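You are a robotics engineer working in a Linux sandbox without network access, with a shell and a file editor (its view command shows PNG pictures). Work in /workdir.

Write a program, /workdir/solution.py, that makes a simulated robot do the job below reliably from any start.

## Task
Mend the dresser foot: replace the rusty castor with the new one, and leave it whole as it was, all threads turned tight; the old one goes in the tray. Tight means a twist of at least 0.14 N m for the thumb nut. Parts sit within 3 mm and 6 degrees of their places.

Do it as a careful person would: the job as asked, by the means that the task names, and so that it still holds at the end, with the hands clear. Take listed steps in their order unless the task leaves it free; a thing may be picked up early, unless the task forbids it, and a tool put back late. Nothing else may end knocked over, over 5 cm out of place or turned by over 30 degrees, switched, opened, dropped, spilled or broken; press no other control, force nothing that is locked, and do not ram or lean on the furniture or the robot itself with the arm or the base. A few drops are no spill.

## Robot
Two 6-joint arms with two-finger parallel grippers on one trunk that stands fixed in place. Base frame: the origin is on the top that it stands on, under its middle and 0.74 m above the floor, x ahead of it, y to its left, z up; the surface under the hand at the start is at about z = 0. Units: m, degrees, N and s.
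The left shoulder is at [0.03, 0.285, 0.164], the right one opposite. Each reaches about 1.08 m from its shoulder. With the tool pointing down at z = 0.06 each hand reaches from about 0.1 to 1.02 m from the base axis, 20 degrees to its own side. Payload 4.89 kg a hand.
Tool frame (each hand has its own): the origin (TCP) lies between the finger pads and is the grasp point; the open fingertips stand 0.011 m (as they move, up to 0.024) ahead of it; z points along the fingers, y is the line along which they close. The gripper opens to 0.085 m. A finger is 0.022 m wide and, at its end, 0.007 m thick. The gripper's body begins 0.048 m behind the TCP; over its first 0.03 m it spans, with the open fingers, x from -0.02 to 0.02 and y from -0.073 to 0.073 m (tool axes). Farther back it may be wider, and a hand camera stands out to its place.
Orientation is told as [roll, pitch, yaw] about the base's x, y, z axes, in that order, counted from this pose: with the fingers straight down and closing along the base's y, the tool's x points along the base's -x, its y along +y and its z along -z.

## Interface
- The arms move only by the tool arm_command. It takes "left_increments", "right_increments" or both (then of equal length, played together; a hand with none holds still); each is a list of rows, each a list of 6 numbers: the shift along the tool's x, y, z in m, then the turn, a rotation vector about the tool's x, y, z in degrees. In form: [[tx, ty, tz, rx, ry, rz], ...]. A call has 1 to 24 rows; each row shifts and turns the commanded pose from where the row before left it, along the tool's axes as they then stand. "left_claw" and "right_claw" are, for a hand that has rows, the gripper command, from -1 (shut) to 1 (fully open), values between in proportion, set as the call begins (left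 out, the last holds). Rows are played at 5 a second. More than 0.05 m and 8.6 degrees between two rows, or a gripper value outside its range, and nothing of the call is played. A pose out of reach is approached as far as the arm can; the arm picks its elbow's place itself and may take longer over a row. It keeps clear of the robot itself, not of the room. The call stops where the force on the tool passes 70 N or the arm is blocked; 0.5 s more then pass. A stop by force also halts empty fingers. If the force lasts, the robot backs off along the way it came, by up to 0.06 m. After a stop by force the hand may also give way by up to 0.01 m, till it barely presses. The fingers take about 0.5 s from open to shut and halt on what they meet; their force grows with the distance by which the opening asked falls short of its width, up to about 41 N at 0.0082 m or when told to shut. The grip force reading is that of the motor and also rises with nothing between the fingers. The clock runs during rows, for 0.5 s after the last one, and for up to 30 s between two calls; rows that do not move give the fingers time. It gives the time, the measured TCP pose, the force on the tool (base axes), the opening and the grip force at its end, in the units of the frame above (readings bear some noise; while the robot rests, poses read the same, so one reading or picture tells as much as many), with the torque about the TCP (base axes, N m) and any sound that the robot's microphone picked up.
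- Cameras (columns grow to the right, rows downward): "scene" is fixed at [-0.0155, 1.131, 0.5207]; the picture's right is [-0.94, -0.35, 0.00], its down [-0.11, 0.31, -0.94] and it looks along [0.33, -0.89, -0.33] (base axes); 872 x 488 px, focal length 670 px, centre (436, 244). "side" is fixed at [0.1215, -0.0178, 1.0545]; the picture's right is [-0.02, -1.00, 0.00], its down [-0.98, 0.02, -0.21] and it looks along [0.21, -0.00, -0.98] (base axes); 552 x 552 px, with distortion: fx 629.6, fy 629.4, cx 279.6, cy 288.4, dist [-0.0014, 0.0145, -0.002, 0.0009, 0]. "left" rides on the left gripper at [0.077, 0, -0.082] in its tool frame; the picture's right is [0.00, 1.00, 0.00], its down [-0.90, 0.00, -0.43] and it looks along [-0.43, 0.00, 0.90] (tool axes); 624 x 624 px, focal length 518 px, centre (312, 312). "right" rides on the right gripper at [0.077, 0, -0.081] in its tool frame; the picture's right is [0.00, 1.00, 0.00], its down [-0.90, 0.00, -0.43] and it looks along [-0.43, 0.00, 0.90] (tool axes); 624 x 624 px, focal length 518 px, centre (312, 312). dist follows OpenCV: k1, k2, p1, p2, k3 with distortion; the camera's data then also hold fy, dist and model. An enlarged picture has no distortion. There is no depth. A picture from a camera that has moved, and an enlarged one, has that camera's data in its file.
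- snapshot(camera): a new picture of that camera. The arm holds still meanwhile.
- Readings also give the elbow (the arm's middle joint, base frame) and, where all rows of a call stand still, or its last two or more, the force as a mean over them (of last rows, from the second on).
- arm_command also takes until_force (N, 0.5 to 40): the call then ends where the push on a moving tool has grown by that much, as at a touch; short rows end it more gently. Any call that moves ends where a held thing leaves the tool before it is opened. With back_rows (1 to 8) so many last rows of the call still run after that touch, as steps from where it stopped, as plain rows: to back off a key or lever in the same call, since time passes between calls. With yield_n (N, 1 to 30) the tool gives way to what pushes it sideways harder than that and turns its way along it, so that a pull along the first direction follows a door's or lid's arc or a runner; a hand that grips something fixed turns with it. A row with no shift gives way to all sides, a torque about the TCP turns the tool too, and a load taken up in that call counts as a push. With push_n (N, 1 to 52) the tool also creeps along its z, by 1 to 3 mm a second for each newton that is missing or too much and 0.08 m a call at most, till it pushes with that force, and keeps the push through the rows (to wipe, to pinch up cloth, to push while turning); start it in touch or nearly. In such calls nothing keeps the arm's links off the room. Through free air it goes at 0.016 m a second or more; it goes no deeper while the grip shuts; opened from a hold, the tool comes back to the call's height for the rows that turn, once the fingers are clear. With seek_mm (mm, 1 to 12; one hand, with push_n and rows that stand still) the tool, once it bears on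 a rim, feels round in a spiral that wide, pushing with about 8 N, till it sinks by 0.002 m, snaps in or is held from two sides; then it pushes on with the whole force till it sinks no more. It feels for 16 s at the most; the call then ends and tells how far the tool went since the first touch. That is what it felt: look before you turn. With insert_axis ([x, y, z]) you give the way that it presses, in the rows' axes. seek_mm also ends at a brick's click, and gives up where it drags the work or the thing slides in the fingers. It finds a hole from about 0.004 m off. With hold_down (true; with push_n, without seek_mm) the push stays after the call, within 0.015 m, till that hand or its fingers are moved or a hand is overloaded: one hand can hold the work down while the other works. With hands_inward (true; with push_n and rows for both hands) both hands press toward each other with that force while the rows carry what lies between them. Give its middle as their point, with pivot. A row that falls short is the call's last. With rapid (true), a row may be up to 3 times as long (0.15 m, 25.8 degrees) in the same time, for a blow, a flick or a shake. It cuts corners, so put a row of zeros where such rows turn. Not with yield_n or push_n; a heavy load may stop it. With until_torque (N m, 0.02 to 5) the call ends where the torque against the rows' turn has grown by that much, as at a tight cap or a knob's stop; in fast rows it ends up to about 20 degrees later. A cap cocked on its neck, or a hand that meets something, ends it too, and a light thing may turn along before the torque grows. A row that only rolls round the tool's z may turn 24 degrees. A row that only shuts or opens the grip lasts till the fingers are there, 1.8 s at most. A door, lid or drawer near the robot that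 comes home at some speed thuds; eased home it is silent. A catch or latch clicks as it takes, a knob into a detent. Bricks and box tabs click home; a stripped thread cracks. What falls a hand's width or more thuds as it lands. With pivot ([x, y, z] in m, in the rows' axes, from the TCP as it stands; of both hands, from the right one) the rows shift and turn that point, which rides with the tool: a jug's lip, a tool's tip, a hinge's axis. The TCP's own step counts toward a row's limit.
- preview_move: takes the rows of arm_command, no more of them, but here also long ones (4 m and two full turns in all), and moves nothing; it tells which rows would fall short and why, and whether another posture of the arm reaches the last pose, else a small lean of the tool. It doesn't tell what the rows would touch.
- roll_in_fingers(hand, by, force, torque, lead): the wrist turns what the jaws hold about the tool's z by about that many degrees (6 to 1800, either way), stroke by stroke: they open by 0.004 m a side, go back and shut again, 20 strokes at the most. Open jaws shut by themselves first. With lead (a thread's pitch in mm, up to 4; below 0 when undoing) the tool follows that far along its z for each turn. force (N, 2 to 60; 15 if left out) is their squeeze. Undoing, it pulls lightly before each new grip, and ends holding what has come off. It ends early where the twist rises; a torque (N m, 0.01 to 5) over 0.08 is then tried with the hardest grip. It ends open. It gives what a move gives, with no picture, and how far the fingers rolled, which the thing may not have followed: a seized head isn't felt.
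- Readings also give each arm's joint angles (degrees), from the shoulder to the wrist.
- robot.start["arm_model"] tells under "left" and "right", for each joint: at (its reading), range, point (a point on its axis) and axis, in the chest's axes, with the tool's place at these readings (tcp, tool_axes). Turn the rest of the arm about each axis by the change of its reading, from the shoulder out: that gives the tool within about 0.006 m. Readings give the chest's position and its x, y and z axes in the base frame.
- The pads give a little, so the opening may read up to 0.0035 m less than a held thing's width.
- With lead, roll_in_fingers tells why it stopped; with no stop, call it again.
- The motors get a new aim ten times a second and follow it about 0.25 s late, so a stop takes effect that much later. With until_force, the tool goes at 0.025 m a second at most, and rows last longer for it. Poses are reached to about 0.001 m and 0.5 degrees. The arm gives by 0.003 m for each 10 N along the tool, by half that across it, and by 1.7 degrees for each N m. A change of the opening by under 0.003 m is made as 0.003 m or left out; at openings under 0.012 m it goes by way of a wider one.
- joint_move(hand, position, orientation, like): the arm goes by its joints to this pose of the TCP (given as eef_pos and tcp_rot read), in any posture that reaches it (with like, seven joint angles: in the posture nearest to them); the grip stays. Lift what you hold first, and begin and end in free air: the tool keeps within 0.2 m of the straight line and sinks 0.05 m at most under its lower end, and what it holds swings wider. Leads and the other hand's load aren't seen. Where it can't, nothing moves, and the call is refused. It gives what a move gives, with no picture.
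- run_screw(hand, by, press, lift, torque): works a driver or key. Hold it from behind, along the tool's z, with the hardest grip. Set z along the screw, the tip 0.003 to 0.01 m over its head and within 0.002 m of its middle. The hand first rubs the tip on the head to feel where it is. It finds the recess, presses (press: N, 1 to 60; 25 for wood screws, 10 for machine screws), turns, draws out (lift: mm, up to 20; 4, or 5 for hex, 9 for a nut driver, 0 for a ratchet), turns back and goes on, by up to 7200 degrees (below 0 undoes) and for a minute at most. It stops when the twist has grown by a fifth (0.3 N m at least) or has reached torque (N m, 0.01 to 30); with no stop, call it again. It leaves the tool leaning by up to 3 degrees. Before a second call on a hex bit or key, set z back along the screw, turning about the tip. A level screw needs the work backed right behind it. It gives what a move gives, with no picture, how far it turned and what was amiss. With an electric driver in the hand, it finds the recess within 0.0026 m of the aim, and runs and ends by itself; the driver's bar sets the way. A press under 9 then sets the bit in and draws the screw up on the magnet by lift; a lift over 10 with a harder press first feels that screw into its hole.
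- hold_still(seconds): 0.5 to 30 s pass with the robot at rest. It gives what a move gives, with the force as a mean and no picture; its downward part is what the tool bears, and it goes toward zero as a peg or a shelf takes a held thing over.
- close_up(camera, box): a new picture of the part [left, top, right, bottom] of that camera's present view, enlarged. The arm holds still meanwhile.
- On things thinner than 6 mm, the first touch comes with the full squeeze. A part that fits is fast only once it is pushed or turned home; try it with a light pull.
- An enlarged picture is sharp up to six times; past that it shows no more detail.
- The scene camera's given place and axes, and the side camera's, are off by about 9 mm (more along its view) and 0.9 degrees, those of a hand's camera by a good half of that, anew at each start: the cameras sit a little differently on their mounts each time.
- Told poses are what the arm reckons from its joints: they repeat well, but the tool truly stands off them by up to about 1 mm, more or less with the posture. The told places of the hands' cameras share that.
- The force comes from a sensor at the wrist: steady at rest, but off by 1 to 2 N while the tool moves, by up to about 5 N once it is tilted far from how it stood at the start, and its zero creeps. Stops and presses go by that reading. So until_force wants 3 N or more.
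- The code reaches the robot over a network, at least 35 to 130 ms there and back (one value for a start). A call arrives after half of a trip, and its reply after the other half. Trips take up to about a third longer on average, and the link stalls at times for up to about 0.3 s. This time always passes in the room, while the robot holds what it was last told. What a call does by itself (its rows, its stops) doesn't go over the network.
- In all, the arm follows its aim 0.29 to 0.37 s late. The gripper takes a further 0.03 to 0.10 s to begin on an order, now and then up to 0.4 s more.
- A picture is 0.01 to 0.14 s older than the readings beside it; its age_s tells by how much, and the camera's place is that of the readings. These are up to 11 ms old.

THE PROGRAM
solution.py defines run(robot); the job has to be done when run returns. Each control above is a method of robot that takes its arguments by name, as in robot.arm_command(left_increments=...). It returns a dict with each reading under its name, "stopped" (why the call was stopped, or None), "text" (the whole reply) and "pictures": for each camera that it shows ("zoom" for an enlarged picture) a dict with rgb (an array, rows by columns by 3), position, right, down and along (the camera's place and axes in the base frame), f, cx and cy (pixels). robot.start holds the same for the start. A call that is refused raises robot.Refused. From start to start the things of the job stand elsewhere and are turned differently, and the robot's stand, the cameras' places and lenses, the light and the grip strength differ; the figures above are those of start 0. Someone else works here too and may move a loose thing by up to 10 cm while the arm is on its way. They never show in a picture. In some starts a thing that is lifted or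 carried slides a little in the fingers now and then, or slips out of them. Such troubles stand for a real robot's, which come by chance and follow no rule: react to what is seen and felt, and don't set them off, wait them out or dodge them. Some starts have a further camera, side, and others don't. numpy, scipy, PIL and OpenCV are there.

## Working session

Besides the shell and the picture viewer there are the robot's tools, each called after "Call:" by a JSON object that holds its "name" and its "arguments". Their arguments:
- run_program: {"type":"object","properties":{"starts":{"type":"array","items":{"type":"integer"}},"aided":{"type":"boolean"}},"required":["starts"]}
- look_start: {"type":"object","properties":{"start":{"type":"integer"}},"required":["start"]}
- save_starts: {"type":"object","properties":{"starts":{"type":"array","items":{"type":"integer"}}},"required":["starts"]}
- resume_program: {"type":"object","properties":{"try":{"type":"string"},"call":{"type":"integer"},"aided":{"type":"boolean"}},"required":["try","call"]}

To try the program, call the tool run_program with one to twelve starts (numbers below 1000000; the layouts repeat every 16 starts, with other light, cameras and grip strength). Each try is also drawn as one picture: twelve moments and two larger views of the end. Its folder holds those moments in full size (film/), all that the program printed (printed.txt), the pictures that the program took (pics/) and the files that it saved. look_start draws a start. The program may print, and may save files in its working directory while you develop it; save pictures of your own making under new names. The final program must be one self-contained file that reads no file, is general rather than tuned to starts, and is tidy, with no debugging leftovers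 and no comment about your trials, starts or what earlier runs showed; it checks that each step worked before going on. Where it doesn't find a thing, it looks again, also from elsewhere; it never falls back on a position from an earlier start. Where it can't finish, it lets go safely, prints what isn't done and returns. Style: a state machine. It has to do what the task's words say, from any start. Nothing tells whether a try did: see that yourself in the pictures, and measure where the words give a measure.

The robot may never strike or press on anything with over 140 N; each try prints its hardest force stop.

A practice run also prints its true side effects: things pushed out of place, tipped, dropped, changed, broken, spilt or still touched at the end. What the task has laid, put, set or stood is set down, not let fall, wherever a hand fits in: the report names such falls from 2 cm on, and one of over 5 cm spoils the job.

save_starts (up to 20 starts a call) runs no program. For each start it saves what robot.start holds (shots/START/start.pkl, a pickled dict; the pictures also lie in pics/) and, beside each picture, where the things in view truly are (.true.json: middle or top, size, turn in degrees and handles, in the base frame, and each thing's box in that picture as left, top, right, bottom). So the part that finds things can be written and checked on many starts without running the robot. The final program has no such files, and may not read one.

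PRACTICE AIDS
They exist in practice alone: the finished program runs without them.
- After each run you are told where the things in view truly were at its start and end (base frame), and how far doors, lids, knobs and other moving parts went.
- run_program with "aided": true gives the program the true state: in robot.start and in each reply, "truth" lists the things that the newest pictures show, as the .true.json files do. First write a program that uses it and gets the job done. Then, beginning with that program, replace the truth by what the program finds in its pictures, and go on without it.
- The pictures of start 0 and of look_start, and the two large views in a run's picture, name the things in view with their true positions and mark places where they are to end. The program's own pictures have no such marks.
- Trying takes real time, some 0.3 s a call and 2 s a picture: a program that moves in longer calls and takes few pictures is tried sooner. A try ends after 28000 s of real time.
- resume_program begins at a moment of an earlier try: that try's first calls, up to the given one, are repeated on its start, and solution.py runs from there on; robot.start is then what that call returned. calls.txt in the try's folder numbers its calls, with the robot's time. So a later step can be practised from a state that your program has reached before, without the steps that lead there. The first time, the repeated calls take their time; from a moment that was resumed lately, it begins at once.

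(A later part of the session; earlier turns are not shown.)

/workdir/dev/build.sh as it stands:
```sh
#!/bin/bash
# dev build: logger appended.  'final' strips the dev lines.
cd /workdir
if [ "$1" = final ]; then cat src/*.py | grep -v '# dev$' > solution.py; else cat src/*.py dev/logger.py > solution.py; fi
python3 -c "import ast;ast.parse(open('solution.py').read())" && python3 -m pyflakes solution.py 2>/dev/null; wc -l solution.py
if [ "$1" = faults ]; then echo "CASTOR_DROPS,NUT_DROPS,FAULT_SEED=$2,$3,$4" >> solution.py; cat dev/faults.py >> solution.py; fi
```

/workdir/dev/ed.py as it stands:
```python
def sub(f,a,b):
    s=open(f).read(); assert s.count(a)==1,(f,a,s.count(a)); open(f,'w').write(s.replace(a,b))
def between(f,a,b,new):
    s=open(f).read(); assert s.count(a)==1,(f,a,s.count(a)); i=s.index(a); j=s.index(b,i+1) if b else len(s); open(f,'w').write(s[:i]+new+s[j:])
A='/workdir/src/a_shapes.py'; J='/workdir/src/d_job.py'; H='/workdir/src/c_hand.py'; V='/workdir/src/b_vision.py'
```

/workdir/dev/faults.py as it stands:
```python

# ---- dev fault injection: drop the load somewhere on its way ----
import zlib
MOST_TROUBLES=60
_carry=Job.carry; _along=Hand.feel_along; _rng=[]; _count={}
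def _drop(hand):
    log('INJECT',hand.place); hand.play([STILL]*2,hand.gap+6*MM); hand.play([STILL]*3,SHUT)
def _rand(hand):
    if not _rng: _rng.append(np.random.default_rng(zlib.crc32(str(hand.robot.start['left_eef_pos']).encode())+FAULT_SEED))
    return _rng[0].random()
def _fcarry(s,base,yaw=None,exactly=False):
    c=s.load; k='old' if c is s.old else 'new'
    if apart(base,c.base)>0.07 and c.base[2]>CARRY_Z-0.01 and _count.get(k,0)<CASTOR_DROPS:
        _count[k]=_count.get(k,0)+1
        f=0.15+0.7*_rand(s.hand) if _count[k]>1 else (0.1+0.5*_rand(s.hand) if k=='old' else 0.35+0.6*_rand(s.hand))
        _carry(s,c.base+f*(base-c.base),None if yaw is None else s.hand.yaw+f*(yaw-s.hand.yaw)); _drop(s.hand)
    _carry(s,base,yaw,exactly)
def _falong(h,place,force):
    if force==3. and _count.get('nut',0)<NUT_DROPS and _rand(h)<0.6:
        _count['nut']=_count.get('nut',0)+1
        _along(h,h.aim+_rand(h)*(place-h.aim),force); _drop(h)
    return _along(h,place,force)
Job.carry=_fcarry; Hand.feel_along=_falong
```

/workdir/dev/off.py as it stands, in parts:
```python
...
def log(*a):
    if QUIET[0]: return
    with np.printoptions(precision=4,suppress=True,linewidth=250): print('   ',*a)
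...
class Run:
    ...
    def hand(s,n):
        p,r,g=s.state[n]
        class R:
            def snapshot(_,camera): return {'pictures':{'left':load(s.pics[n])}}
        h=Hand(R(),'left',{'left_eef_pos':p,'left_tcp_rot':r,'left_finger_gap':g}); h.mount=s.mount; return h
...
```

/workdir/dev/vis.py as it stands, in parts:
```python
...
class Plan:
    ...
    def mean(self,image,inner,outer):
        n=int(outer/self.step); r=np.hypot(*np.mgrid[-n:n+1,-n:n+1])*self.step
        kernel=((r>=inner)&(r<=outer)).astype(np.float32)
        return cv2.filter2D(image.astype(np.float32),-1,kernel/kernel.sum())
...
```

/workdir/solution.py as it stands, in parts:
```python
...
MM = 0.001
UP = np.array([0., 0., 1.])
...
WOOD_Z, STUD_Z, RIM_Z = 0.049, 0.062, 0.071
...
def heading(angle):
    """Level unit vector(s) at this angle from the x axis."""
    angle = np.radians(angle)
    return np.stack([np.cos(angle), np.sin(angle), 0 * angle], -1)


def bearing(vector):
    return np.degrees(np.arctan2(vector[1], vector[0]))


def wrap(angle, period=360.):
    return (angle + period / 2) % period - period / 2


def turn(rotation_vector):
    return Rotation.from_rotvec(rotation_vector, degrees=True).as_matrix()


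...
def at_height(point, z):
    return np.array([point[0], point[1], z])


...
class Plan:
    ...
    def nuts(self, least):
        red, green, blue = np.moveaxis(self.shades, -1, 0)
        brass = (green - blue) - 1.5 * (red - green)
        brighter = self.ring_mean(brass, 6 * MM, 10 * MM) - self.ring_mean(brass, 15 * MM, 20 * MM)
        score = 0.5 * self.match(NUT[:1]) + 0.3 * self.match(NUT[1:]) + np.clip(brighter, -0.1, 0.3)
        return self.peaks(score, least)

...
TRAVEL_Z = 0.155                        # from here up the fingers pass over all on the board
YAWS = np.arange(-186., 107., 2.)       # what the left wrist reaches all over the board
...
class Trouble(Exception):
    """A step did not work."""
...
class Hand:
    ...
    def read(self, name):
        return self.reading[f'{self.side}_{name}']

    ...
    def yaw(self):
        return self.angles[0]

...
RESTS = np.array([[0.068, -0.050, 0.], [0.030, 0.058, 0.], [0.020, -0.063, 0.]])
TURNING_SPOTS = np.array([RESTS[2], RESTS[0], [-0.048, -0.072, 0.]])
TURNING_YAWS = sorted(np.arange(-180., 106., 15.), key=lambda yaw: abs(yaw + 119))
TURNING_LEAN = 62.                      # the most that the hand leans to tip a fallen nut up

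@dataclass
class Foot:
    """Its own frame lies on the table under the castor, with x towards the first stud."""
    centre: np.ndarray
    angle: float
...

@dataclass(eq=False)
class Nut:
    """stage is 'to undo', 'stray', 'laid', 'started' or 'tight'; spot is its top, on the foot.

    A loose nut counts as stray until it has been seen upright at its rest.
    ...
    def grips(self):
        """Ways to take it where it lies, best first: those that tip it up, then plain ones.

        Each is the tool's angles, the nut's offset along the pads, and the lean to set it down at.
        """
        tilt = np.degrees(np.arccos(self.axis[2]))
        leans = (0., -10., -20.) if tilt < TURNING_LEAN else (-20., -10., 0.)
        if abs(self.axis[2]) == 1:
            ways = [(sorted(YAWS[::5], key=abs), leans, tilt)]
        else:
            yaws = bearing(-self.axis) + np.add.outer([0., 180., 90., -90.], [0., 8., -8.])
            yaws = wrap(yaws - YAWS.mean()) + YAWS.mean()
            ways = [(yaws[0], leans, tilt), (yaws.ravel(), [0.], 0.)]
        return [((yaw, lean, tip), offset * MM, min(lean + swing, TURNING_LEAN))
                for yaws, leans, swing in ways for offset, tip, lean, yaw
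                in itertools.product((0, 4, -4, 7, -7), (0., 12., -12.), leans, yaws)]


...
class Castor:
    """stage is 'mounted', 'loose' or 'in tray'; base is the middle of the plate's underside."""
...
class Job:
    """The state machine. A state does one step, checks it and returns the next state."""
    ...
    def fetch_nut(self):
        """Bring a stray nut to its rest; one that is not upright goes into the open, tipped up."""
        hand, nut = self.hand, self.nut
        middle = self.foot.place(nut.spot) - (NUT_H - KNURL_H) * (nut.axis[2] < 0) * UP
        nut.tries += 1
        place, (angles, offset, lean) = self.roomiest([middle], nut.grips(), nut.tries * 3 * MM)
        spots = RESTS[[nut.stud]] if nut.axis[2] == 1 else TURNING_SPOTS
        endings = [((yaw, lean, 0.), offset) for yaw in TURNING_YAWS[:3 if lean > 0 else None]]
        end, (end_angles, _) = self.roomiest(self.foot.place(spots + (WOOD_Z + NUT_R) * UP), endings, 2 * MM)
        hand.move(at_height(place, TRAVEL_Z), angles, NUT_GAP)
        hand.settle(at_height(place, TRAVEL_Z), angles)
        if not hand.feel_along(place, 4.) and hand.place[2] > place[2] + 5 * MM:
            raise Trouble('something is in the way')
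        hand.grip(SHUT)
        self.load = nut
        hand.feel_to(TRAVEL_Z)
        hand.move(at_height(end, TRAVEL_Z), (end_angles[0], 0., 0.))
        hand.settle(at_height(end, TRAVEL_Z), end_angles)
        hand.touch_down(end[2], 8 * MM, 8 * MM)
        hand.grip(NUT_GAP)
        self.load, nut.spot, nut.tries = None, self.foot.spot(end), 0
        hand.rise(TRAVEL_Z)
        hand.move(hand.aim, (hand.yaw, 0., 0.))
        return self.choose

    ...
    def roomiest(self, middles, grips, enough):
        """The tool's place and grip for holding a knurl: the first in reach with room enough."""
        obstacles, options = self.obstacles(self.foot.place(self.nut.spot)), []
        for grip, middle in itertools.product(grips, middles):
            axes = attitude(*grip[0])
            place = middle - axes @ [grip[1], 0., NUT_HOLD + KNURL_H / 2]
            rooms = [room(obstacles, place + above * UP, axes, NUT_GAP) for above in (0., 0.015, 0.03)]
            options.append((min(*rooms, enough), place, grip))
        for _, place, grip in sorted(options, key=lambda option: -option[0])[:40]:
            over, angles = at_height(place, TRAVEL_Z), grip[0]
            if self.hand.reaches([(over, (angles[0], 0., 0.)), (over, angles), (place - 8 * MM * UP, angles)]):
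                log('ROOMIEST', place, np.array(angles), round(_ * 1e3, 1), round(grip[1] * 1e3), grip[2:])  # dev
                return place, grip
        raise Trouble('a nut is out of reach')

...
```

```bash
cd /workdir && cat > /tmp/e4.py <<'E'
exec(open('/workdir/dev/ed.py').read())
between(J,"        tilt = np.degrees(np.arccos(self.axis[2]))","\n\n@dataclass(eq=False)\nclass Castor",'''        tilt, facing = np.degrees(np.arccos(self.axis[2])), bearing(-self.axis)
        yaws = sorted(YAWS[::5], key=lambda yaw: abs(wrap(yaw - facing, 90)) + 0.01 * abs(yaw))
        along = wrap(facing + np.array([0., 8., -8.]) - YAWS.mean()) + YAWS.mean()
        leans = (0., -10., -20.) if tilt < TURNING_LEAN else (-20., -10., 0.)
        ways = (yaws if abs(self.axis[2]) == 1 else along, leans, tilt), (yaws, [0.], 0.)
        return [((yaw, lean, tip), offset * MM, min(lean + swing, TURNING_LEAN))
                for yaws, leans, swing in ways for offset, tip, lean, yaw
                in itertools.product((0, 4, -4, 7, -7), (0., 12., -12.), leans, yaws)]

    def end_yaws(self, yaw, lean):
        """The yaws for setting it down with this lean, best first, after taking it at this yaw."""
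        if lean > 0:
            return TURNING_YAW + np.array([0., 15., -15.])
        best = TURNING_YAW + yaw - bearing(-self.axis)      # which leaves it handy for tipping up
        return sorted(YAWS[::5], key=lambda end: abs(wrap(end - best)))
''')
between(J,"TURNING_YAWS = sorted","\n\n@dataclass\nclass Foot","""TURNING_YAW, TURNING_LEAN = -120., 62.  # how the hand stands when it has tipped a fallen nut up
""")
sub(J,"for yaw in TURNING_YAWS[:3 if lean > 0 else None]]","for yaw in nut.end_yaws(angles[0], lean)]")
between(J,"        for _, place, grip in sorted(options","        raise Trouble('a nut is out of reach')",'''        out_of_reach = set()
        for _, place, grip in sorted(options, key=lambda option: -option[0]):
            over, angles = at_height(place, TRAVEL_Z), grip[0]
            stops = [(over, (angles[0], 0., 0.)), (over, angles), (place - 8 * MM * UP, angles)]
            if angles[:2] not in out_of_reach and self.hand.reaches(stops):
                log('ROOMIEST', place, np.array(angles), round(_ * 1e3, 1), round(grip[1] * 1e3), [float(g) for g in grip[2:]])  # dev
                return place, grip
            out_of_reach.add(angles[:2])
''')
E
python3 /tmp/e4.py; dev/build.sh; echo "SEED,N_DROPS=1,5" >> solution.py; cat dev/nutdrop.py >> solution.py; python3 - <<'E'
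exec(open('/workdir/dev/off.py').read())
import time
j=Job.__new__(Job); j.foot=Foot(np.array([.35,0,WOOD_Z]),5.); j.nuts=[Nut(k, at_height(RESTS[k], 0.064)) for k in (1,0,2)]
j.old=Castor('mounted',j.foot.centre,turn(5*UP),turn(185*UP)); j.new=Castor('loose')
class Hh:
    def reaches(s,st): return -200<st[0][1][0]<115
j.hand=Hh()
for spot,h,z in (((82,-6),128,62),((16,-102),38,21),((10,76),143,62),((-46,-74),-31,62),((30,-60),None,62)):
    n=j.nut=j.nuts[2]; n.spot=np.array([*spot,z])*MM; n.axis=UP if h is None else heading(h+5.); t=time.time()
    p,(a,o,l)=j.roomiest([j.foot.place(n.spot)],n.grips(),3*MM)
    j.roomiest(j.foot.place(TURNING_SPOTS+0.061*UP),[((y,l,0.),o) for y in n.end_yaws(a[0],l)],2*MM); print(round(time.time()-t,2))
E
```

```text
1476 solution.py
    ROOMIEST [0.428  0.0047 0.0801] [-176.    0.   12.] 3.0 4 [0.0]
    ROOMIEST [ 0.3744 -0.0571  0.0795] [104.   0.   0.] 2.0 4 []
0.19
    ROOMIEST [ 0.3753 -0.1072  0.0395] [94.  0.  0.] 3.0 -7 [0.0]
    ROOMIEST [ 0.3771 -0.0678  0.0795] [104.   0.   0.] 2.0 -7 []
0.18
    ROOMIEST [0.3569 0.0808 0.0801] [94.  0. 12.] -1.7 4 [0.0]
    ROOMIEST [ 0.3794 -0.0607  0.0795] [4. 0. 0.] 2.0 4 []
0.12
    ROOMIEST [ 0.3106 -0.0777  0.0805] [64.  0.  0.] 3.0 0 [0.0]
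    ROOMIEST [ 0.3754 -0.061   0.0795] [-186.    0.    0.] 2.0 0 []
0.12
    ROOMIEST [ 0.3851 -0.0572  0.0805] [4. 0. 0.] 3.0 0 [0.0]
    ROOMIEST [ 0.3754 -0.061   0.0795] [64.  0.  0.] 2.0 0 []
0.34
```

Call:
{"name": "run_program", "arguments": {"starts": [1,2,5,6,7,10,3,9,14], "aided": true}}

```text
start 1: the program ran to its end; ended at 1917 s after 1385 calls; force stops 0; side effects: none; picture: runs/021_start1/film.png
truly, at the start (base frame, m): dresser foot middle [0.355, -0.047, 0.04], turned -83.0 degrees; new castor middle [0.266, -0.349, 0.014], turned 94.0 degrees; thumb nut middle [0.388, -0.052, 0.06], turned -83.0 degrees; thumb nut middle [0.299, -0.014, 0.06], turned -83.0 degrees; thumb nut middle [0.311, -0.11, 0.06], turned -83.0 degrees; rusty castor middle [0.347, -0.057, 0.054], turned -83.0 degrees; scrap tray top [0.259, 0.209, 0.013], turned -86.0 degrees; dresser foot leaflet middle [0.656, -0.059, 0.133], turned -87.0 degrees; rusty castor wheel middle [0.323, -0.06, 0.09], turned to -0.0 degrees (shut 0.0, open 360.0); rusty castor fork middle [0.332, -0.059, 0.067], turned to 0.0 degrees (shut 0.0, open 360.0); new castor wheel middle [0.29, -0.347, 0.05], turned to -0.0 degrees (shut 0.0, open 360.0); new castor fork middle [0.281, -0.348, 0.027], turned to -0.0 degrees (shut 0.0, open 360.0); castor work board middle [0.332, -0.031, 0.005], turned -86.0 degrees; tray middle [0.259, 0.209, 0.023], turned -86.0 degrees
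truly, at the end (base frame, m): dresser foot middle [0.354, -0.047, 0.04], turned -83.0 degrees; new castor middle [0.266, -0.349, 0.014], turned 94.0 degrees; thumb nut middle [0.405, -0.099, 0.061], turned 164.0 degrees; thumb nut middle [0.354, 0.002, 0.057], turned -47.0 degrees; thumb nut middle [0.358, -0.118, 0.057], turned 37.0 degrees; rusty castor middle [0.345, -0.057, 0.054], turned -83.0 degrees; scrap tray top [0.259, 0.209, 0.013], turned -86.0 degrees; rusty castor wheel middle [0.321, -0.059, 0.09], turned to 0.0 degrees (shut 0.0, open 360.0); rusty castor fork middle [0.33, -0.058, 0.067], turned to 0.0 degrees (shut 0.0, open 360.0); castor work board middle [0.332, -0.031, 0.005], turned -86.0 degrees; dresser foot leaflet middle [0.656, -0.059, 0.133], turned -87.0 degrees; new castor wheel middle [0.29, -0.347, 0.05], turned to 0.0 degrees (shut 0.0, open 360.0); tray middle [0.259, 0.209, 0.023], turned -86.0 degrees; new castor fork middle [0.281, -0.348, 0.027], turned to -0.0 degrees (shut 0.0, open 360.0)
truly, parts that move: rusty castor wheel turns from 0 (shut) to 360 (open) degrees: -0 at the start, -0 to -0 on the way, 0 at the end; rusty castor fork turns from 0 (shut) to 360 (open) degrees: 0 at the start, 0 to 0 on the way, 0 at the end; new castor wheel turns from 0 (shut) to 360 (open) degrees: -0 at the start, -0 to -0 on the way, 0 at the end; new castor fork turns from 0 (shut) to 360 (open) degrees: -0 at the start, -0 to -0 on the way, -0 at the end
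Not done: a nut is laid; a nut is stray; a nut is laid; the new castor is not on the foot; the old castor is not in the tray.

start 2: the program ran to its end; ended at 1856 s after 1363 calls; force stops 0; side effects: none; picture: runs/021_start2/film.png
truly, at the start (base frame, m): dresser foot middle [0.341, -0.002, 0.04], turned -88.0 degrees; new castor middle [0.196, -0.285, 0.014], turned 107.0 degrees; thumb nut middle [0.373, -0.009, 0.06], turned -88.0 degrees; thumb nut middle [0.288, 0.036, 0.06], turned -88.0 degrees; thumb nut middle [0.291, -0.061, 0.06], turned -88.0 degrees; rusty castor middle [0.331, -0.011, 0.054], turned -88.0 degrees; scrap tray top [0.286, 0.234, 0.013], turned -91.0 degrees; dresser foot leaflet middle [0.628, 0.033, 0.133], turned -90.0 degrees; rusty castor wheel middle [0.307, -0.012, 0.09], turned to -0.0 degrees (shut 0.0, open 360.0); rusty castor fork middle [0.316, -0.012, 0.067], turned to 0.0 degrees (shut 0.0, open 360.0); new castor wheel middle [0.219, -0.278, 0.05], turned to -0.0 degrees (shut 0.0, open 360.0); castor work board middle [0.339, -0.012, 0.005], turned -91.0 degrees; new castor fork middle [0.21, -0.281, 0.027], turned to 0.0 degrees (shut 0.0, open 360.0); tray middle [0.286, 0.234, 0.023], turned -91.0 degrees
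truly, at the end (base frame, m): dresser foot middle [0.339, -0.001, 0.04], turned -88.0 degrees; new castor middle [0.196, -0.286, 0.014], turned 107.0 degrees; thumb nut middle [0.385, -0.058, 0.061], turned 164.0 degrees; thumb nut middle [0.344, 0.048, 0.057], turned -51.0 degrees; thumb nut middle [0.337, -0.072, 0.057], turned -138.0 degrees; rusty castor middle [0.329, -0.01, 0.054], turned -88.0 degrees; scrap tray top [0.287, 0.234, 0.013], turned -91.0 degrees; rusty castor wheel middle [0.305, -0.011, 0.09], turned to -0.0 degrees (shut 0.0, open 360.0); rusty castor fork middle [0.315, -0.011, 0.067], turned to 0.0 degrees (shut 0.0, open 360.0); castor work board middle [0.339, -0.012, 0.005], turned -91.0 degrees; dresser foot leaflet middle [0.628, 0.033, 0.133], turned -90.0 degrees; tray middle [0.287, 0.234, 0.023], turned -91.0 degrees; new castor wheel middle [0.219, -0.279, 0.05], turned to -0.0 degrees (shut 0.0, open 360.0); new castor fork middle [0.21, -0.281, 0.027], turned to -0.0 degrees (shut 0.0, open 360.0)
truly, parts that move: rusty castor wheel turns from 0 (shut) to 360 (open) degrees: -0 at the start, -0 to -0 on the way, -0 at the end; rusty castor fork turns from 0 (shut) to 360 (open) degrees: 0 at the start, 0 to 0 on the way, 0 at the end; new castor wheel turns from 0 (shut) to 360 (open) degrees: -0 at the start, -0 to -0 on the way, -0 at the end; new castor fork turns from 0 (shut) to 360 (open) degrees: 0 at the start, 0 to 0 on the way, -0 at the end
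Not done: a nut is laid; a nut is stray; a nut is laid; the new castor is not on the foot; the old castor is not in the tray.

start 5: the program ran to its end; ended at 927 s after 552 calls; force stops 0; side effects: none; picture: runs/021_start5/film.png
truly, at the start (base frame, m): dresser foot middle [0.35, 0.027, 0.04], turned -86.0 degrees; new castor middle [0.209, -0.25, 0.014], turned 170.0 degrees; thumb nut middle [0.383, 0.02, 0.06], turned -86.0 degrees; thumb nut middle [0.295, 0.063, 0.06], turned -86.0 degrees; thumb nut middle [0.302, -0.034, 0.06], turned -86.0 degrees; rusty castor middle [0.341, 0.018, 0.054], turned -86.0 degrees; scrap tray top [0.28, 0.264, 0.013], turned -90.0 degrees; dresser foot leaflet middle [0.662, 0.003, 0.133], turned -91.0 degrees; rusty castor wheel middle [0.317, 0.016, 0.09], turned to -0.0 degrees (shut 0.0, open 360.0); rusty castor fork middle [0.326, 0.016, 0.067], turned to 0.0 degrees (shut 0.0, open 360.0); tray middle [0.28, 0.264, 0.023], turned -90.0 degrees; castor work board middle [0.334, 0.018, 0.005], turned -90.0 degrees; new castor wheel middle [0.213, -0.226, 0.05], turned to -0.0 degrees (shut 0.0, open 360.0); new castor fork middle [0.212, -0.235, 0.027], turned to 0.0 degrees (shut 0.0, open 360.0)
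truly, at the end (base frame, m): dresser foot middle [0.349, 0.027, 0.04], turned -86.0 degrees; new castor middle [0.209, -0.25, 0.014], turned 170.0 degrees; thumb nut middle [0.397, -0.028, 0.057], turned -122.0 degrees; thumb nut middle [0.35, 0.076, 0.057], turned -5.0 degrees; thumb nut middle [0.352, -0.041, 0.057], turned -95.0 degrees; rusty castor middle [0.339, 0.018, 0.054], turned -86.0 degrees; scrap tray top [0.28, 0.263, 0.013], turned -90.0 degrees; rusty castor wheel middle [0.315, 0.016, 0.09], turned to 0.9 degrees (shut 0.0, open 360.0); rusty castor fork middle [0.324, 0.017, 0.067], turned to 0.3 degrees (shut 0.0, open 360.0); castor work board middle [0.334, 0.018, 0.005], turned -90.0 degrees; dresser foot leaflet middle [0.662, 0.003, 0.133], turned -91.0 degrees; new castor wheel middle [0.213, -0.227, 0.05], turned to 0.0 degrees (shut 0.0, open 360.0); tray middle [0.28, 0.263, 0.023], turned -90.0 degrees; new castor fork middle [0.212, -0.236, 0.027], turned to -0.0 degrees (shut 0.0, open 360.0)
truly, parts that move: rusty castor wheel turns from 0 (shut) to 360 (open) degrees: -0 at the start, -0 to 0.9 on the way, 0.9 at the end; rusty castor fork turns from 0 (shut) to 360 (open) degrees: 0 at the start, -0.2 to 0.3 on the way, 0.3 at the end; new castor wheel turns from 0 (shut) to 360 (open) degrees: -0 at the start, -0 to -0 on the way, 0 at the end; new castor fork turns from 0 (shut) to 360 (open) degrees: 0 at the start, 0 to 0 on the way, -0 at the end

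start 6: the program ran to its end; ended at 1050 s after 620 calls; force stops 0; side effects: none; picture: runs/021_start6/film.png
truly, at the start (base frame, m): dresser foot middle [0.324, -0.046, 0.04], turned -74.0 degrees; new castor middle [0.263, -0.314, 0.014], turned -68.0 degrees; thumb nut middle [0.357, -0.046, 0.06], turned -74.0 degrees; thumb nut middle [0.263, -0.023, 0.06], turned -74.0 degrees; thumb nut middle [0.29, -0.116, 0.06], turned -74.0 degrees; rusty castor middle [0.317, -0.058, 0.054], turned -74.0 degrees; scrap tray top [0.26, 0.203, 0.013], turned -88.0 degrees; dresser foot leaflet middle [0.659, -0.118, 0.133], turned -91.0 degrees; rusty castor wheel middle [0.294, -0.065, 0.09], turned to -0.0 degrees (shut 0.0, open 360.0); rusty castor fork middle [0.303, -0.062, 0.067], turned to 0.0 degrees (shut 0.0, open 360.0); tray middle [0.26, 0.203, 0.023], turned -88.0 degrees; castor work board middle [0.325, -0.04, 0.005], turned -88.0 degrees
truly, at the end (base frame, m): dresser foot middle [0.323, -0.046, 0.04], turned -74.0 degrees; new castor middle [0.263, -0.314, 0.014], turned -68.0 degrees; thumb nut middle [0.382, -0.09, 0.057], turned -52.0 degrees; thumb nut middle [0.315, 0.003, 0.057], turned 138.0 degrees; thumb nut middle [0.34, -0.115, 0.057], turned 41.0 degrees; rusty castor middle [0.316, -0.057, 0.054], turned -73.0 degrees; scrap tray top [0.261, 0.202, 0.013], turned -88.0 degrees; rusty castor wheel middle [0.293, -0.064, 0.09], turned to -0.2 degrees (shut 0.0, open 360.0); rusty castor fork middle [0.302, -0.062, 0.067], turned to 0.0 degrees (shut 0.0, open 360.0); castor work board middle [0.326, -0.04, 0.005], turned -88.0 degrees; new castor wheel middle [0.241, -0.323, 0.05], turned to -0.0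 degrees (shut 0.0, open 360.0); dresser foot leaflet middle [0.659, -0.118, 0.133], turned -91.0 degrees; new castor fork middle [0.249, -0.32, 0.027], turned to 0.0 degrees (shut 0.0, open 360.0); tray middle [0.261, 0.202, 0.023], turned -88.0 degrees
truly, parts that move: rusty castor wheel turns from 0 (shut) to 360 (open) degrees: -0 at the start, -0.2 to -0 on the way, -0.2 at the end; rusty castor fork turns from 0 (shut) to 360 (open) degrees: 0 at the start, 0 to 0 on the way, 0 at the end; new castor wheel turns from 0 (shut) to 360 (open) degrees: -0 at the start, -0 to -0 on the way, -0 at the end; new castor fork turns from 0 (shut) to 360 (open) degrees: -0 at the start, -0 to -0 on the way, 0 at the end
Trouble in fetch_nut: there is nothing between the fingers.
Trouble in fetch_nut: there is nothing between the fingers.

start 7: the program ran to its end; ended at 2014 s after 1366 calls; force stops 0; side effects: none; picture: runs/021_start7/film.png
truly, at the start (base frame, m): dresser foot middle [0.339, 0.004, 0.04], turned -83.0 degrees; new castor middle [0.19, -0.235, 0.014], turned 106.0 degrees; thumb nut middle [0.372, -0.001, 0.06], turned -83.0 degrees; thumb nut middle [0.283, 0.037, 0.06], turned -83.0 degrees; thumb nut middle [0.294, -0.059, 0.06], turned -83.0 degrees; rusty castor middle [0.33, -0.006, 0.054], turned -83.0 degrees; scrap tray top [0.275, 0.243, 0.013], turned -90.0 degrees; dresser foot leaflet middle [0.619, -0.033, 0.133], turned -90.0 degrees; rusty castor wheel middle [0.306, -0.009, 0.09], turned to -0.0 degrees (shut 0.0, open 360.0); rusty castor fork middle [0.315, -0.008, 0.067], turned to 0.0 degrees (shut 0.0, open 360.0); tray middle [0.275, 0.243, 0.023], turned -90.0 degrees; castor work board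 middle [0.332, -0.002, 0.005], turned -90.0 degrees; new castor wheel middle [0.213, -0.229, 0.05], turned to -0.0 degrees (shut 0.0, open 360.0); new castor fork middle [0.204, -0.231, 0.027], turned to -0.0 degrees (shut 0.0, open 360.0)
truly, at the end (base frame, m): dresser foot middle [0.338, 0.003, 0.04], turned -84.0 degrees; new castor middle [0.19, -0.236, 0.014], turned 106.0 degrees; thumb nut middle [0.387, -0.051, 0.061], turned -15.0 degrees; thumb nut middle [0.34, 0.049, 0.057], turned 120.0 degrees; thumb nut middle [0.341, -0.07, 0.057], turned 39.0 degrees; rusty castor middle [0.329, -0.007, 0.054], turned -84.0 degrees; scrap tray top [0.275, 0.243, 0.013], turned -90.0 degrees; rusty castor wheel middle [0.305, -0.01, 0.09], turned to -0.0 degrees (shut 0.0, open 360.0); rusty castor fork middle [0.314, -0.009, 0.067], turned to 0.0 degrees (shut 0.0, open 360.0); castor work board middle [0.332, -0.002, 0.005], turned -90.0 degrees; dresser foot leaflet middle [0.619, -0.033, 0.133], turned -90.0 degrees; new castor wheel middle [0.213, -0.229, 0.05], turned to -0.0 degrees (shut 0.0, open 360.0); new castor fork middle [0.204, -0.232, 0.027], turned to -0.0 degrees (shut 0.0, open 360.0); tray middle [0.275, 0.243, 0.023], turned -90.0 degrees
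truly, parts that move: rusty castor wheel turns from 0 (shut) to 360 (open) degrees: -0 at the start, -0 to -0 on the way, -0 at the end; rusty castor fork turns from 0 (shut) to 360 (open) degrees: 0 at the start, 0 to 0 on the way, 0 at the end; new castor wheel turns from 0 (shut) to 360 (open) degrees: -0 at the start, -0 to -0 on the way, -0 at the end; new castor fork turns from 0 (shut) to 360 (open) degrees: -0 at the start, -0 to -0 on the way, -0 at the end
Not done: a nut is laid; a nut is stray; a nut is laid; the new castor is not on the foot; the old castor is not in the tray.

start 10: the program ran to its end; ended at 916 s after 559 calls; force stops 0; side effects: none; picture: runs/021_start10/film.png
truly, at the start (base frame, m): dresser foot middle [0.278, -0.001, 0.04], turned -84.0 degrees; new castor middle [0.203, -0.272, 0.014], turned 107.0 degrees; thumb nut middle [0.31, -0.007, 0.06], turned -84.0 degrees; thumb nut middle [0.222, 0.032, 0.06], turned -84.0 degrees; thumb nut middle [0.232, -0.064, 0.06], turned -84.0 degrees; rusty castor middle [0.269, -0.011, 0.054], turned -84.0 degrees; scrap tray top [0.271, 0.248, 0.013], turned -90.0 degrees; dresser foot leaflet middle [0.612, -0.065, 0.133], turned -90.0 degrees
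truly, at the end (base frame, m): dresser foot middle [0.276, -0.002, 0.04], turned -84.0 degrees; new castor middle [0.203, -0.273, 0.014], turned 107.0 degrees; thumb nut middle [0.325, -0.057, 0.057], turned -156.0 degrees; thumb nut middle [0.276, 0.047, 0.057], turned 51.0 degrees; thumb nut middle [0.28, -0.074, 0.057], turned -82.0 degrees; rusty castor middle [0.266, -0.012, 0.054], turned -84.0 degrees; scrap tray top [0.271, 0.248, 0.013], turned -90.0 degrees; rusty castor wheel middle [0.243, -0.015, 0.09], turned to 0.0 degrees (shut 0.0, open 360.0); rusty castor fork middle [0.252, -0.014, 0.067], turned to 0.0 degrees (shut 0.0, open 360.0); castor work board middle [0.325, 0.002, 0.005], turned -90.0 degrees; new castor wheel middle [0.226, -0.266, 0.05], turned to -0.0 degrees (shut 0.0, open 360.0); new castor fork middle [0.217, -0.268, 0.027], turned to -0.0 degrees (shut 0.0, open 360.0); tray middle [0.271, 0.248, 0.023], turned -90.0 degrees; dresser foot leaflet middle [0.612, -0.065, 0.133], turned -90.0 degrees
truly, parts that move: rusty castor wheel turns from 0 (shut) to 360 (open) degrees: -0 at the start, -0 to -0 on the way, 0 at the end; rusty castor fork turns from 0 (shut) to 360 (open) degrees: 0 at the start, 0 to 0 on the way, 0 at the end; new castor wheel turns from 0 (shut) to 360 (open) degrees: 0 at the start, 0 to 0 on the way, -0 at the end; new castor fork turns from 0 (shut) to 360 (open) degrees: 0 at the start, 0 to 0 on the way, -0 at the end
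Trouble in fetch_nut: there is nothing between the fingers.

start 3: the program ran to its end; ended at 849 s after 502 calls; force stops 0; side effects: none; picture: runs/021_start3/film.png
truly, at the start (base frame, m): dresser foot middle [0.375, -0.1, 0.04], turned -81.0 degrees; new castor middle [0.179, -0.302, 0.014], turned 105.0 degrees; thumb nut middle [0.408, -0.105, 0.06], turned -81.0 degrees; thumb nut middle [0.317, -0.069, 0.06], turned -81.0 degrees; thumb nut middle [0.332, -0.165, 0.06], turned -81.0 degrees; rusty castor middle [0.366, -0.111, 0.054], turned -81.0 degrees; scrap tray top [0.267, 0.15, 0.013], turned -88.0 degrees; dresser foot leaflet middle [0.651, -0.081, 0.133], turned -87.0 degrees; rusty castor wheel middle [0.343, -0.114, 0.09], turned to -0.0 degrees (shut 0.0, open 360.0); rusty castor fork middle [0.352, -0.113, 0.067], turned to 0.0 degrees (shut 0.0, open 360.0); castor work board middle [0.332, -0.093, 0.005], turned -88.0 degrees; tray middle [0.267, 0.15, 0.023], turned -88.0 degrees
truly, at the end (base frame, m): dresser foot middle [0.373, -0.1, 0.04], turned -81.0 degrees; new castor middle [0.179, -0.302, 0.014], turned 105.0 degrees; thumb nut middle [0.426, -0.151, 0.057], turned -162.0 degrees; thumb nut middle [0.372, -0.053, 0.057], turned 137.0 degrees; thumb nut middle [0.381, -0.172, 0.057], turned 161.0 degrees; rusty castor middle [0.364, -0.11, 0.054], turned -81.0 degrees; scrap tray top [0.267, 0.149, 0.013], turned -88.0 degrees; rusty castor wheel middle [0.341, -0.114, 0.09], turned to 0.0 degrees (shut 0.0, open 360.0); rusty castor fork middle [0.35, -0.113, 0.067], turned to 0.0 degrees (shut 0.0, open 360.0); castor work board middle [0.332, -0.093, 0.005], turned -88.0 degrees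; dresser foot leaflet middle [0.651, -0.081, 0.133], turned -87.0 degrees; new castor wheel middle [0.202, -0.296, 0.05], turned to -0.0 degrees (shut 0.0, open 360.0); new castor fork middle [0.193, -0.299, 0.027], turned to 0.0 degrees (shut 0.0, open 360.0); tray middle [0.267, 0.149, 0.023], turned -88.0 degrees
truly, parts that move: rusty castor wheel turns from 0 (shut) to 360 (open) degrees: -0 at the start, -0 to -0 on the way, 0 at the end; rusty castor fork turns from 0 (shut) to 360 (open) degrees: 0 at the start, 0 to 0 on the way, 0 at the end; new castor wheel turns from 0 (shut) to 360 (open) degrees: -0 at the start, -0 to -0 on the way, -0 at the end; new castor fork turns from 0 (shut) to 360 (open) degrees: -0 at the start, -0 to -0 on the way, 0 at the end

start 9: the program ran to its end; ended at 882 s after 542 calls; force stops 0; side effects: none; picture: runs/021_start9/film.png
truly, at the start (base frame, m): dresser foot middle [0.31, 0.047, 0.04], turned -100.0 degrees; new castor middle [0.208, -0.206, 0.014], turned 139.0 degrees; thumb nut middle [0.34, 0.032, 0.06], turned -100.0 degrees; thumb nut middle [0.265, 0.095, 0.06], turned -100.0 degrees; thumb nut middle [0.249, -0.001, 0.06], turned -100.0 degrees; rusty castor middle [0.298, 0.04, 0.054], turned -100.0 degrees; scrap tray top [0.313, 0.303, 0.013], turned -92.0 degrees; dresser foot leaflet middle [0.659, 0.031, 0.133], turned -90.0 degrees; tray middle [0.313, 0.303, 0.023], turned -92.0 degrees; rusty castor wheel middle [0.275, 0.044, 0.09], turned to -0.0 degrees (shut 0.0, open 360.0); rusty castor fork middle [0.284, 0.042, 0.067], turned to 0.0 degrees (shut 0.0, open 360.0); new castor wheel middle [0.223, -0.188, 0.05], turned to 0.0 degrees (shut 0.0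, open 360.0); castor work board middle [0.359, 0.057, 0.005], turned -92.0 degrees
truly, at the end (base frame, m): dresser foot middle [0.31, 0.047, 0.04], turned -100.0 degrees; new castor middle [0.208, -0.207, 0.014], turned 139.0 degrees; thumb nut middle [0.343, -0.019, 0.057], turned -153.0 degrees; thumb nut middle [0.324, 0.094, 0.057], turned -54.0 degrees; thumb nut middle [0.294, -0.024, 0.057], turned -97.0 degrees; rusty castor middle [0.298, 0.039, 0.054], turned -100.0 degrees; scrap tray top [0.313, 0.303, 0.013], turned -92.0 degrees; rusty castor wheel middle [0.275, 0.043, 0.09], turned to 0.1 degrees (shut 0.0, open 360.0); rusty castor fork middle [0.284, 0.042, 0.067], turned to 0.0 degrees (shut 0.0, open 360.0); castor work board middle [0.36, 0.056, 0.005], turned -92.0 degrees; new castor wheel middle [0.224, -0.188, 0.05], turned to 0.0 degrees (shut 0.0, open 360.0); new castor fork middle [0.218, -0.195, 0.027], turned to -0.0 degrees (shut 0.0, open 360.0); tray middle [0.313, 0.303, 0.023], turned -92.0 degrees; dresser foot leaflet middle [0.659, 0.031, 0.133], turned -90.0 degrees
truly, parts that move: rusty castor wheel turns from 0 (shut) to 360 (open) degrees: -0 at the start, -0 to 0.1 on the way, 0.1 at the end; rusty castor fork turns from 0 (shut) to 360 (open) degrees: 0 at the start, 0 to 0 on the way, 0 at the end; new castor wheel turns from 0 (shut) to 360 (open) degrees: 0 at the start, 0 to 0 on the way, 0 at the end; new castor fork turns from 0 (shut) to 360 (open) degrees: 0 at the start, 0 to 0 on the way, -0 at the end
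Trouble in fetch_nut: there is nothing between the fingers.
Trouble in fetch_nut: there is nothing between the fingers.

start 14: the program ran to its end; ended at 780 s after 476 calls; force stops 0; side effects: none; picture: runs/021_start14/film.png
truly, at the start (base frame, m): dresser foot middle [0.348, -0.023, 0.04], turned -87.0 degrees; new castor middle [0.283, -0.208, 0.014], turned -92.0 degrees; thumb nut middle [0.381, -0.031, 0.06], turned -87.0 degrees; thumb nut middle [0.294, 0.014, 0.06], turned -87.0 degrees; thumb nut middle [0.299, -0.083, 0.06], turned -87.0 degrees; rusty castor middle [0.339, -0.033, 0.054], turned -87.0 degrees; scrap tray top [0.295, 0.232, 0.013], turned -89.0 degrees; rusty castor wheel middle [0.315, -0.034, 0.09], turned to -0.0 degrees (shut 0.0, open 360.0); dresser foot leaflet middle [0.652, -0.034, 0.133], turned -91.0 degrees; new castor wheel middle [0.259, -0.207, 0.05], turned to -0.0 degrees (shut 0.0, open 360.0); new castor fork middle [0.268, -0.207, 0.027], turned to 0.0 degrees (shut 0.0, open 360.0); rusty castor fork middle [0.324, -0.033, 0.067], turned to 0.0 degrees (shut 0.0, open 360.0); castor work board middle [0.355, -0.011, 0.005], turned -89.0 degrees; tray middle [0.295, 0.232, 0.023], turned -89.0 degrees
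truly, at the end (base frame, m): dresser foot middle [0.348, -0.022, 0.04], turned -87.0 degrees; new castor middle [0.283, -0.208, 0.014], turned -92.0 degrees; thumb nut middle [0.396, -0.079, 0.057], turned -3.0 degrees; thumb nut middle [0.352, 0.023, 0.057], turned 101.0 degrees; thumb nut middle [0.347, -0.095, 0.057], turned 12.0 degrees; rusty castor middle [0.338, -0.032, 0.054], turned -87.0 degrees; scrap tray top [0.295, 0.232, 0.013], turned -89.0 degrees; rusty castor wheel middle [0.314, -0.033, 0.09], turned to -0.0 degrees (shut 0.0, open 360.0); rusty castor fork middle [0.323, -0.033, 0.067], turned to 0.0 degrees (shut 0.0, open 360.0); castor work board middle [0.355, -0.012, 0.005], turned -89.0 degrees; new castor wheel middle [0.259, -0.207, 0.05], turned to 0.0 degrees (shut 0.0, open 360.0); new castor fork middle [0.268, -0.208, 0.027], turned to 0.0 degrees (shut 0.0, open 360.0); dresser foot leaflet middle [0.652, -0.034, 0.133], turned -91.0 degrees; tray middle [0.295, 0.232, 0.023], turned -89.0 degrees
truly, parts that move: rusty castor wheel turns from 0 (shut) to 360 (open) degrees: -0 at the start, -0 to -0 on the way, -0 at the end; new castor wheel turns from 0 (shut) to 360 (open) degrees: -0 at the start, -0 to -0 on the way, 0 at the end; new castor fork turns from 0 (shut) to 360 (open) degrees: 0 at the start, 0 to 0 on the way, 0 at the end; rusty castor fork turns from 0 (shut) to 360 (open) degrees: 0 at the start, 0 to 0 on the way, 0 at the end
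```

```bash
cd /workdir && python3 /tmp/s20.py 021 1 2 7 | cut -c1-330; python3 /tmp/s20.py 021 5 6 10 3 9 14 | cut -c1-260; grep ROOMIEST runs/021_start1/log.txt | tail -4;  grep ROOMIEST runs/021_start7/log.txt | tail -2; grep FOOT runs/021_start1/log.txt | tail -1
```

```text
== 1 
@246 |#258 (-15,-80) 180 r3[-10,0,o0>62] |#281 (7,-80) 0 r3[0,0,o0>0] 
@308 |#320 (31,-67) 90/48 r3[-20,0,o0>62] 
@348 |#360 (83,-14) 90/68 r3[0,-12,o4>0] |#384 (65,-46) 90/78 r3[0,0,o0>0] |#410 (69,-48) 90/68 r3[0,0,o0>0] |#434 (69,-47) 90/68 r3[0,0,o0>0] |#459 (69,-47) 90/68 r3[0,0,o0>0] |#481 (69,-48) 90/68 r3[0,0,o0>0] |#507 (68,-47) 90/68 r3[0,0,o0>0] |#531 (70,-48) 90/68 r3[0,0,o0>0] |#553 (68,-48) 90/68 r3[0,0,o0>0] |#576 (68,-48) 90
== 2 
@243 |#255 (91,1) 90/-2 r-0.6[0,-12,o-7>0] |#279 (-49,-72) 90/63 r3[-10,0,o0>62] |#304 (-50,-74) 0 r3[0,0,o0>0] 
@333 |#345 (11,-48) 0 TRUE15 r3[0,0,o0>0] 
@374 |#386 (51,-34) 0 r3[0,0,o0>0] 
@418 |#430 (19,-111) 90/7 r3[0,0,o0>0] |#455 (70,-46) 90/82 r3[0,0,o0>0] |#477 (70,-47) 90/72 r3[0,0,o0>0] |#499 (69,-47) 90/72 r3[0,0,o0>0] |#523 (69,-48) 90/72 r3[0,0,o0>0] |#547 (69,-47) 90/72 r3[0,0,o0>0] |#569 (69,-47) 90/72 r3[0,0,o0>0] |#595 (70,-47) 90/72 r3[0,0,o0>0] |#617 (68,-47) 90/72 r3[0,0,o0>0] |#640 (69,-46) 90/7
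== 7 
@252 |#264 (62,-114) 0 r3[0,0,o0>0] 
@296 |#308 (25,-103) 50/134 r3[0,-12,o4>0] |#333 (17,-61) 90/99 r3[-20,0,o0>62] 
@364 |#376 (15,48) 0 TRUE13 r3[0,0,o0>0] 
@406 |#418 (31,-137) 0 r3[0,0,o0>0] 
@450 |#462 (34,-118) 90/3 r3[0,0,o0>0] |#486 (68,-47) 90/69 r3[0,0,o0>0] |#510 (68,-47) 90/69 r3[0,0,o0>0] |#534 (68,-47) 90/68 r3[0,0,o0>0] |#556 (69,-47) 90/68 r3[0,0,o0>0] |#578 (68,-48) 90/68 r3[0,0,o0>0] |#602 (69,-47) 90/68 r3[0,0,o0>0] |#624 (68,-47) 90/68 r3[0,0,o0>0] |#650 (69,-47) 90/69 r3[0,0,o0>0] |#672 (68,-48) 90/6
== 5 
@250 |#262 (-3,-35) 90/145 r3[0,0,o4>0] |#287 (20,-60) 90/80 r3[-10,0,o0>62] |#311 (18,-66) 0 r3[0,0,o0>0] 
@342 |#354 (66,-106) 90/10 r3[0,0,o4>0] |#378 (-45,-71) 90/20 r3[-20,0,o0>62] |#402 (-48,-73) 0 r3[0,0,o0>0] 
@434 |#446 (27,-49) 0 r3[0,0,o0>0] 
@477 |#489 (11,-53) 90/0 r3[-20,-12,o0>62] 
@521 |#533 (30,-38) 90/-9 TRUE70 r3[-20,0,o0>62] 
END [(57, 0), (57, 0), (57, 0)]
== 6 
@257 |#269 (-28,-133) 90/-131 r3[-20,0,o0>62] |#295 (-48,-72) 0 r3[0,0,o0>0] !between the fingers |#313 (-48,-73) 0 r6[0,0,o0>0] !between the fingers |#331 (-19,-33) 0 r4.6[-20,-12,o4>-20] 
@361 |#373 (54,-117) 0 r3[0,0,o0>0] 
@406 |#418 (12,54) 50/23 r3[0,-12,o0>50] |#443 (-47,-71) 0 r3[0,0,o0>0] 
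@471 |#483 (10,73) 180 r3[-10,0,o0>62] |#509 (-63,-124) 180 r3[-20,0,o0>62] |#537 (-46,-69) 90/58 r3[-20,0,o0>62] |#562 (-49,-74) 0 r3[0,0,o0>0] 
@590 |#602 (17,-48) 0 r3[0,0,o0>0] 
END [(57, 0), (57, 0), (57, 0)]
== 10 
@247 |#259 (-21,65) 0 TRUE28 r3[0,0,o0>0] |#285 (32,50) 0 r3[0,0,o0>0] 
@315 |#327 (44,-103) 90/8 r3[0,-12,o4>0] |#349 (-46,-71) 90/18 r3[-20,0,o0>62] |#374 (-48,-72) 0 r3[0,0,o0>0] 
@403 |#415 (58,-30) 90/-106 r3[-20,-12,o0>62] |#442 (-49,-75) 0 r3[0,0,o0>0] 
@470 |#482 (21,-112) 0 r3[0,0,o0>0] !between the fingers |#499 (-31,-127) 0 r6[0,0,o0>0] 
@528 |#540 (83,-17) 50/3 r3[0,0,o7>50] 
END [(57, 0), (57, 0), (57, 0)]
== 3 
@255 |#267 (61,-105) 50/50 r3[0,-12,o4>0] |#292 (20,-63) 50/90 r3[0,0,o0>50] 
@323 |#335 (10,-52) 0 r3[0,0,o0>0] 
@362 |#374 (79,-32) 90/-19 r3[0,0,o7>62] |#399 (-50,-77) 0 r3[0,0,o0>0] 
@426 |#438 (16,47) 0 TRUE13 r3[0,0,o0>0] 
@471 |#483 (69,-119) 0 r3[0,0,o0>0] 
END [(57, 0), (57, 0), (57, 0)]
== 9 
@250 |#262 (44,-114) 0 r3[0,0,o0>0] 
@293 |#305 (-2,58) 90/75 r3[-10,0,o0>62] |#329 (-48,-75) 0 r3[0,0,o0>0] 
@357 |#369 (51,-138) 0 r3[0,0,o0>0] 
@400 |#412 (74,-63) 90/-24 r3[0,0,o4>62] !between the fingers |#432 (74,-63) 90/-14 r6[-10,0,o4>62] !between the fingers |#452 (66,-34) 0 r7[-10,12,o4>-10] 
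@483 |#495 (56,-20) 0 TRUE20 r3[-20,0,o0>-20] |#521 (63,-50) 0 r3[0,0,o0>0] 
END [(57, 0), (57, 0), (57, 0)]
== 14 
@247 |#259 (-15,-113) 0 r3[0,0,o0>0] 
@294 |#306 (10,51) 0 TRUE13 r3[0,0,o0>0] 
@336 |#348 (-25,-137) 0 r3[0,0,o0>0] 
@378 |#390 (14,-46) 0 TRUE16 r3[0,0,o0>0] |#414 (16,-59) 0 r3[0,0,o0>0] 
@444 |#456 (-22,-112) 0 r3[0,0,o0>0] 
END [(57, 0), (57, 0), (57, 0)]
ROOMIEST [ 0.4055 -0.0973  0.0805] [-6.  0.  0.] 3.0 0 [0.0]
ROOMIEST [ 0.4045 -0.0998  0.0795] [-16.   0.   0.] 2.0 0 []
ROOMIEST [ 0.4051 -0.0969  0.0805] [-6.  0.  0.] 3.0 0 [0.0]
ROOMIEST [ 0.4046 -0.0999  0.0795] [-16.   0.   0.] 2.0 0 []
ROOMIEST [ 0.3889 -0.0497  0.0805] [-6.  0.  0.] 3.0 0 [0.0]
ROOMIEST [ 0.3879 -0.0517  0.0795] [-16.   0.   0.] 2.0 0 []
FOOT [ 0.3311 -0.0585  0.049 ] 6.9
```

```bash
cd /workdir && python3 dev/dg.py runs/021_start9/log.txt 412 424 -c | cut -c1-190; python3 dev/dg.py runs/021_start9/log.txt 436 444 -c | cut -c1-190;  python3 dev/dg.py runs/021_start10/log.txt 484 492 -c | cut -c1-190
```

```text
  FALLEN 0.98 [0.3457 -0.034 0.062 ] [0.82 -0.57 0. ] 689 1195
@412 STATE fetch_nut
  ROOMIEST [0.3421 -0.0322 0.0805] [-207. 0. 0.] 3.0 4 [62.0]
  ROOMIEST [0.2193 -0.0388 0.0662] [-105. 62. 0.] -1.9 4 []
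#415 t692.3 L24r claw: -0.153 0.3506 -0.0323 0.1676 0.0 6.5 -155.2 F -0.3 0.9 0.2 T -0.13 -0.05 0.01 g 0.0364 0.1 
#416 t694.6 L8r claw: -0.153 0.342 -0.0324 0.1554 -0.2 0.2 153.1 F -0.3 1.3 0.2 T -0.17 -0.03 0.01 g 0.0364 0.1 
#417 t695.4 L1r  0.3418 -0.0324 0.1545 -0.1 0.2 153.1 F -0.3 1.1 0.2 T -0.14 -0.03 0.02 g 0.0364 0.1 
#418 t699.1 L15r until_force: 4.0 0.3421 -0.0322 0.0821 0.1 -0.2 153.1 F 0.1 0.7 0.1 T -0.08 0.01 0.02 g 0.0364 0.0 
#419 t700.7 L3r claw: -0.718 0.342 -0.0322 0.0812 0.1 -0.2 153.1 F -0.04 0.92 0.88 T -0.06 -0.03 0.02 g 0.0232 41.8 
#420 t702.1 L15r until_force: 5.0 0.342 -0.0322 0.1045 0.2 -0.2 153.1 F -0.2 0.9 -0.1 T -0.13 -0.04 0.01 g 0.0116 0.0 row 5 : the held thing left the tool
@420 TROUBLE fetch_nut there is nothing between the fingers
@420 STATE let_go
#421 t703.6 L3r claw: np.float64(-0.153) 0.342 -0.0322 0.1045 0.2 -0.2 153.1 F -0.23 0.91 -0.15 T -0.12 -0.05 0.01 g 0.0364 0.1 
#422 t704.7 L2r  0.3417 -0.0321 0.1554 0.2 -0.1 153.1 F 0.0 1.3 -0.2 T -0.2 -0.01 0.0 g 0.0364 0.1 
@422 STATE choose
#424 t710.2 L24r claw: 1.0 0.3233 0.0245 0.2073 0.3 19.7 -46.7 F -0.4 1.1 -0.2 T -0.12 -0.04 0.02 g 0.0853 0.0 
#436 t724.2 L8r claw: -0.153 0.3454 -0.0329 0.155 0.1 -10.0 162.8 F -0.2 0.8 0.1 T -0.09 -0.02 0.03 g 0.036 0.1 
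#437 t725.1 L1r  0.3452 -0.0332 0.1554 0.1 -10.0 162.8 F 0.5 0.6 0.4 T -0.06 0.06 0.02 g 0.036 0.1 
#438 t728.7 L15r until_force: 4.0 0.3452 -0.0335 0.0806 0.1 -10.0 162.9 F -0.3 1.0 0.5 T -0.12 -0.05 0.03 g 0.036 0.0 
#439 t730.2 L3r claw: -0.718 0.3452 -0.0335 0.0806 0.1 -10.0 162.9 F -0.3 0.91 0.68 T -0.12 -0.05 0.03 g 0.0232 42.0 
#440 t733.1 L15r until_force: 5.0 0.345 -0.0332 0.1401 0.1 -10.0 162.9 F 0.0 1.1 -0.1 T -0.14 0.01 0.02 g 0.012 0.1 row 13 : the held thing left the tool
@440 TROUBLE fetch_nut there is nothing between the fingers
@440 STATE let_go
#441 t734.5 L3r claw: np.float64(-0.153) 0.3449 -0.0332 0.14 0.1 -10.0 162.9 F 0.13 1.13 -0.18 T -0.13 0.03 0.02 g 0.036 0.1 
#442 t735.4 L1r  0.3451 -0.0332 0.1549 0.1 -10.0 162.9 F -0.3 1.4 -0.2 T -0.2 -0.02 0.02 g 0.036 0.0 
@442 STATE choose
#444 t740.9 L24r claw: 1.0 0.3253 0.0227 0.2055 0.0 16.7 -49.3 F -0.4 1.2 0.0 T -0.14 -0.06 0.01 g 0.0853 0.0 
  ROOMIEST [0.28 -0.0738 0.0795] [-186. 0. 0.] 2.0 0 []
#485 t792.6 L16r claw: -0.153 0.2869 -0.1223 0.1545 0.2 0.2 94.0 F -0.6 0.3 1.2 T -0.04 -0.07 0.01 g 0.0364 0.1 
#486 t793.5 L1r  0.2868 -0.1223 0.1543 0.2 0.2 93.9 F -0.8 0.6 1.4 T -0.08 -0.1 0.0 g 0.0364 0.0 
#487 t798.8 L23r until_force: 4.0 0.2869 -0.1216 0.0401 -0.3 0.0 93.9 F -0.7 0.2 1.1 T -0.05 -0.1 0.01 g 0.0364 0.1 
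#488 t800.2 L3r claw: -0.718 0.2875 -0.1222 0.0402 -0.3 0.0 93.9 F -0.84 0.34 1.22 T -0.07 -0.12 0.0 g 0.0122 0.0 
@488 TROUBLE fetch_nut there is nothing between the fingers
@488 STATE let_go
#489 t801.7 L3r claw: np.float64(-0.153) 0.2875 -0.1222 0.0401 -0.3 0.0 93.9 F -0.87 0.36 1.25 T -0.07 -0.15 0.0 g 0.0364 0.0 
#490 t803.0 L3r  0.2872 -0.1222 0.1563 -0.2 -0.2 93.9 F -0.8 0.6 0.8 T -0.08 -0.12 -0.02 g 0.0364 0.1 
@490 STATE choose
#492 t806.9 L16r claw: 1.0 0.2879 -0.0138 0.2218 0.1 25.8 0.2 F -0.1 0.7 2.0 T -0.09 -0.2 -0.02 g 0.0853 0.1 
```

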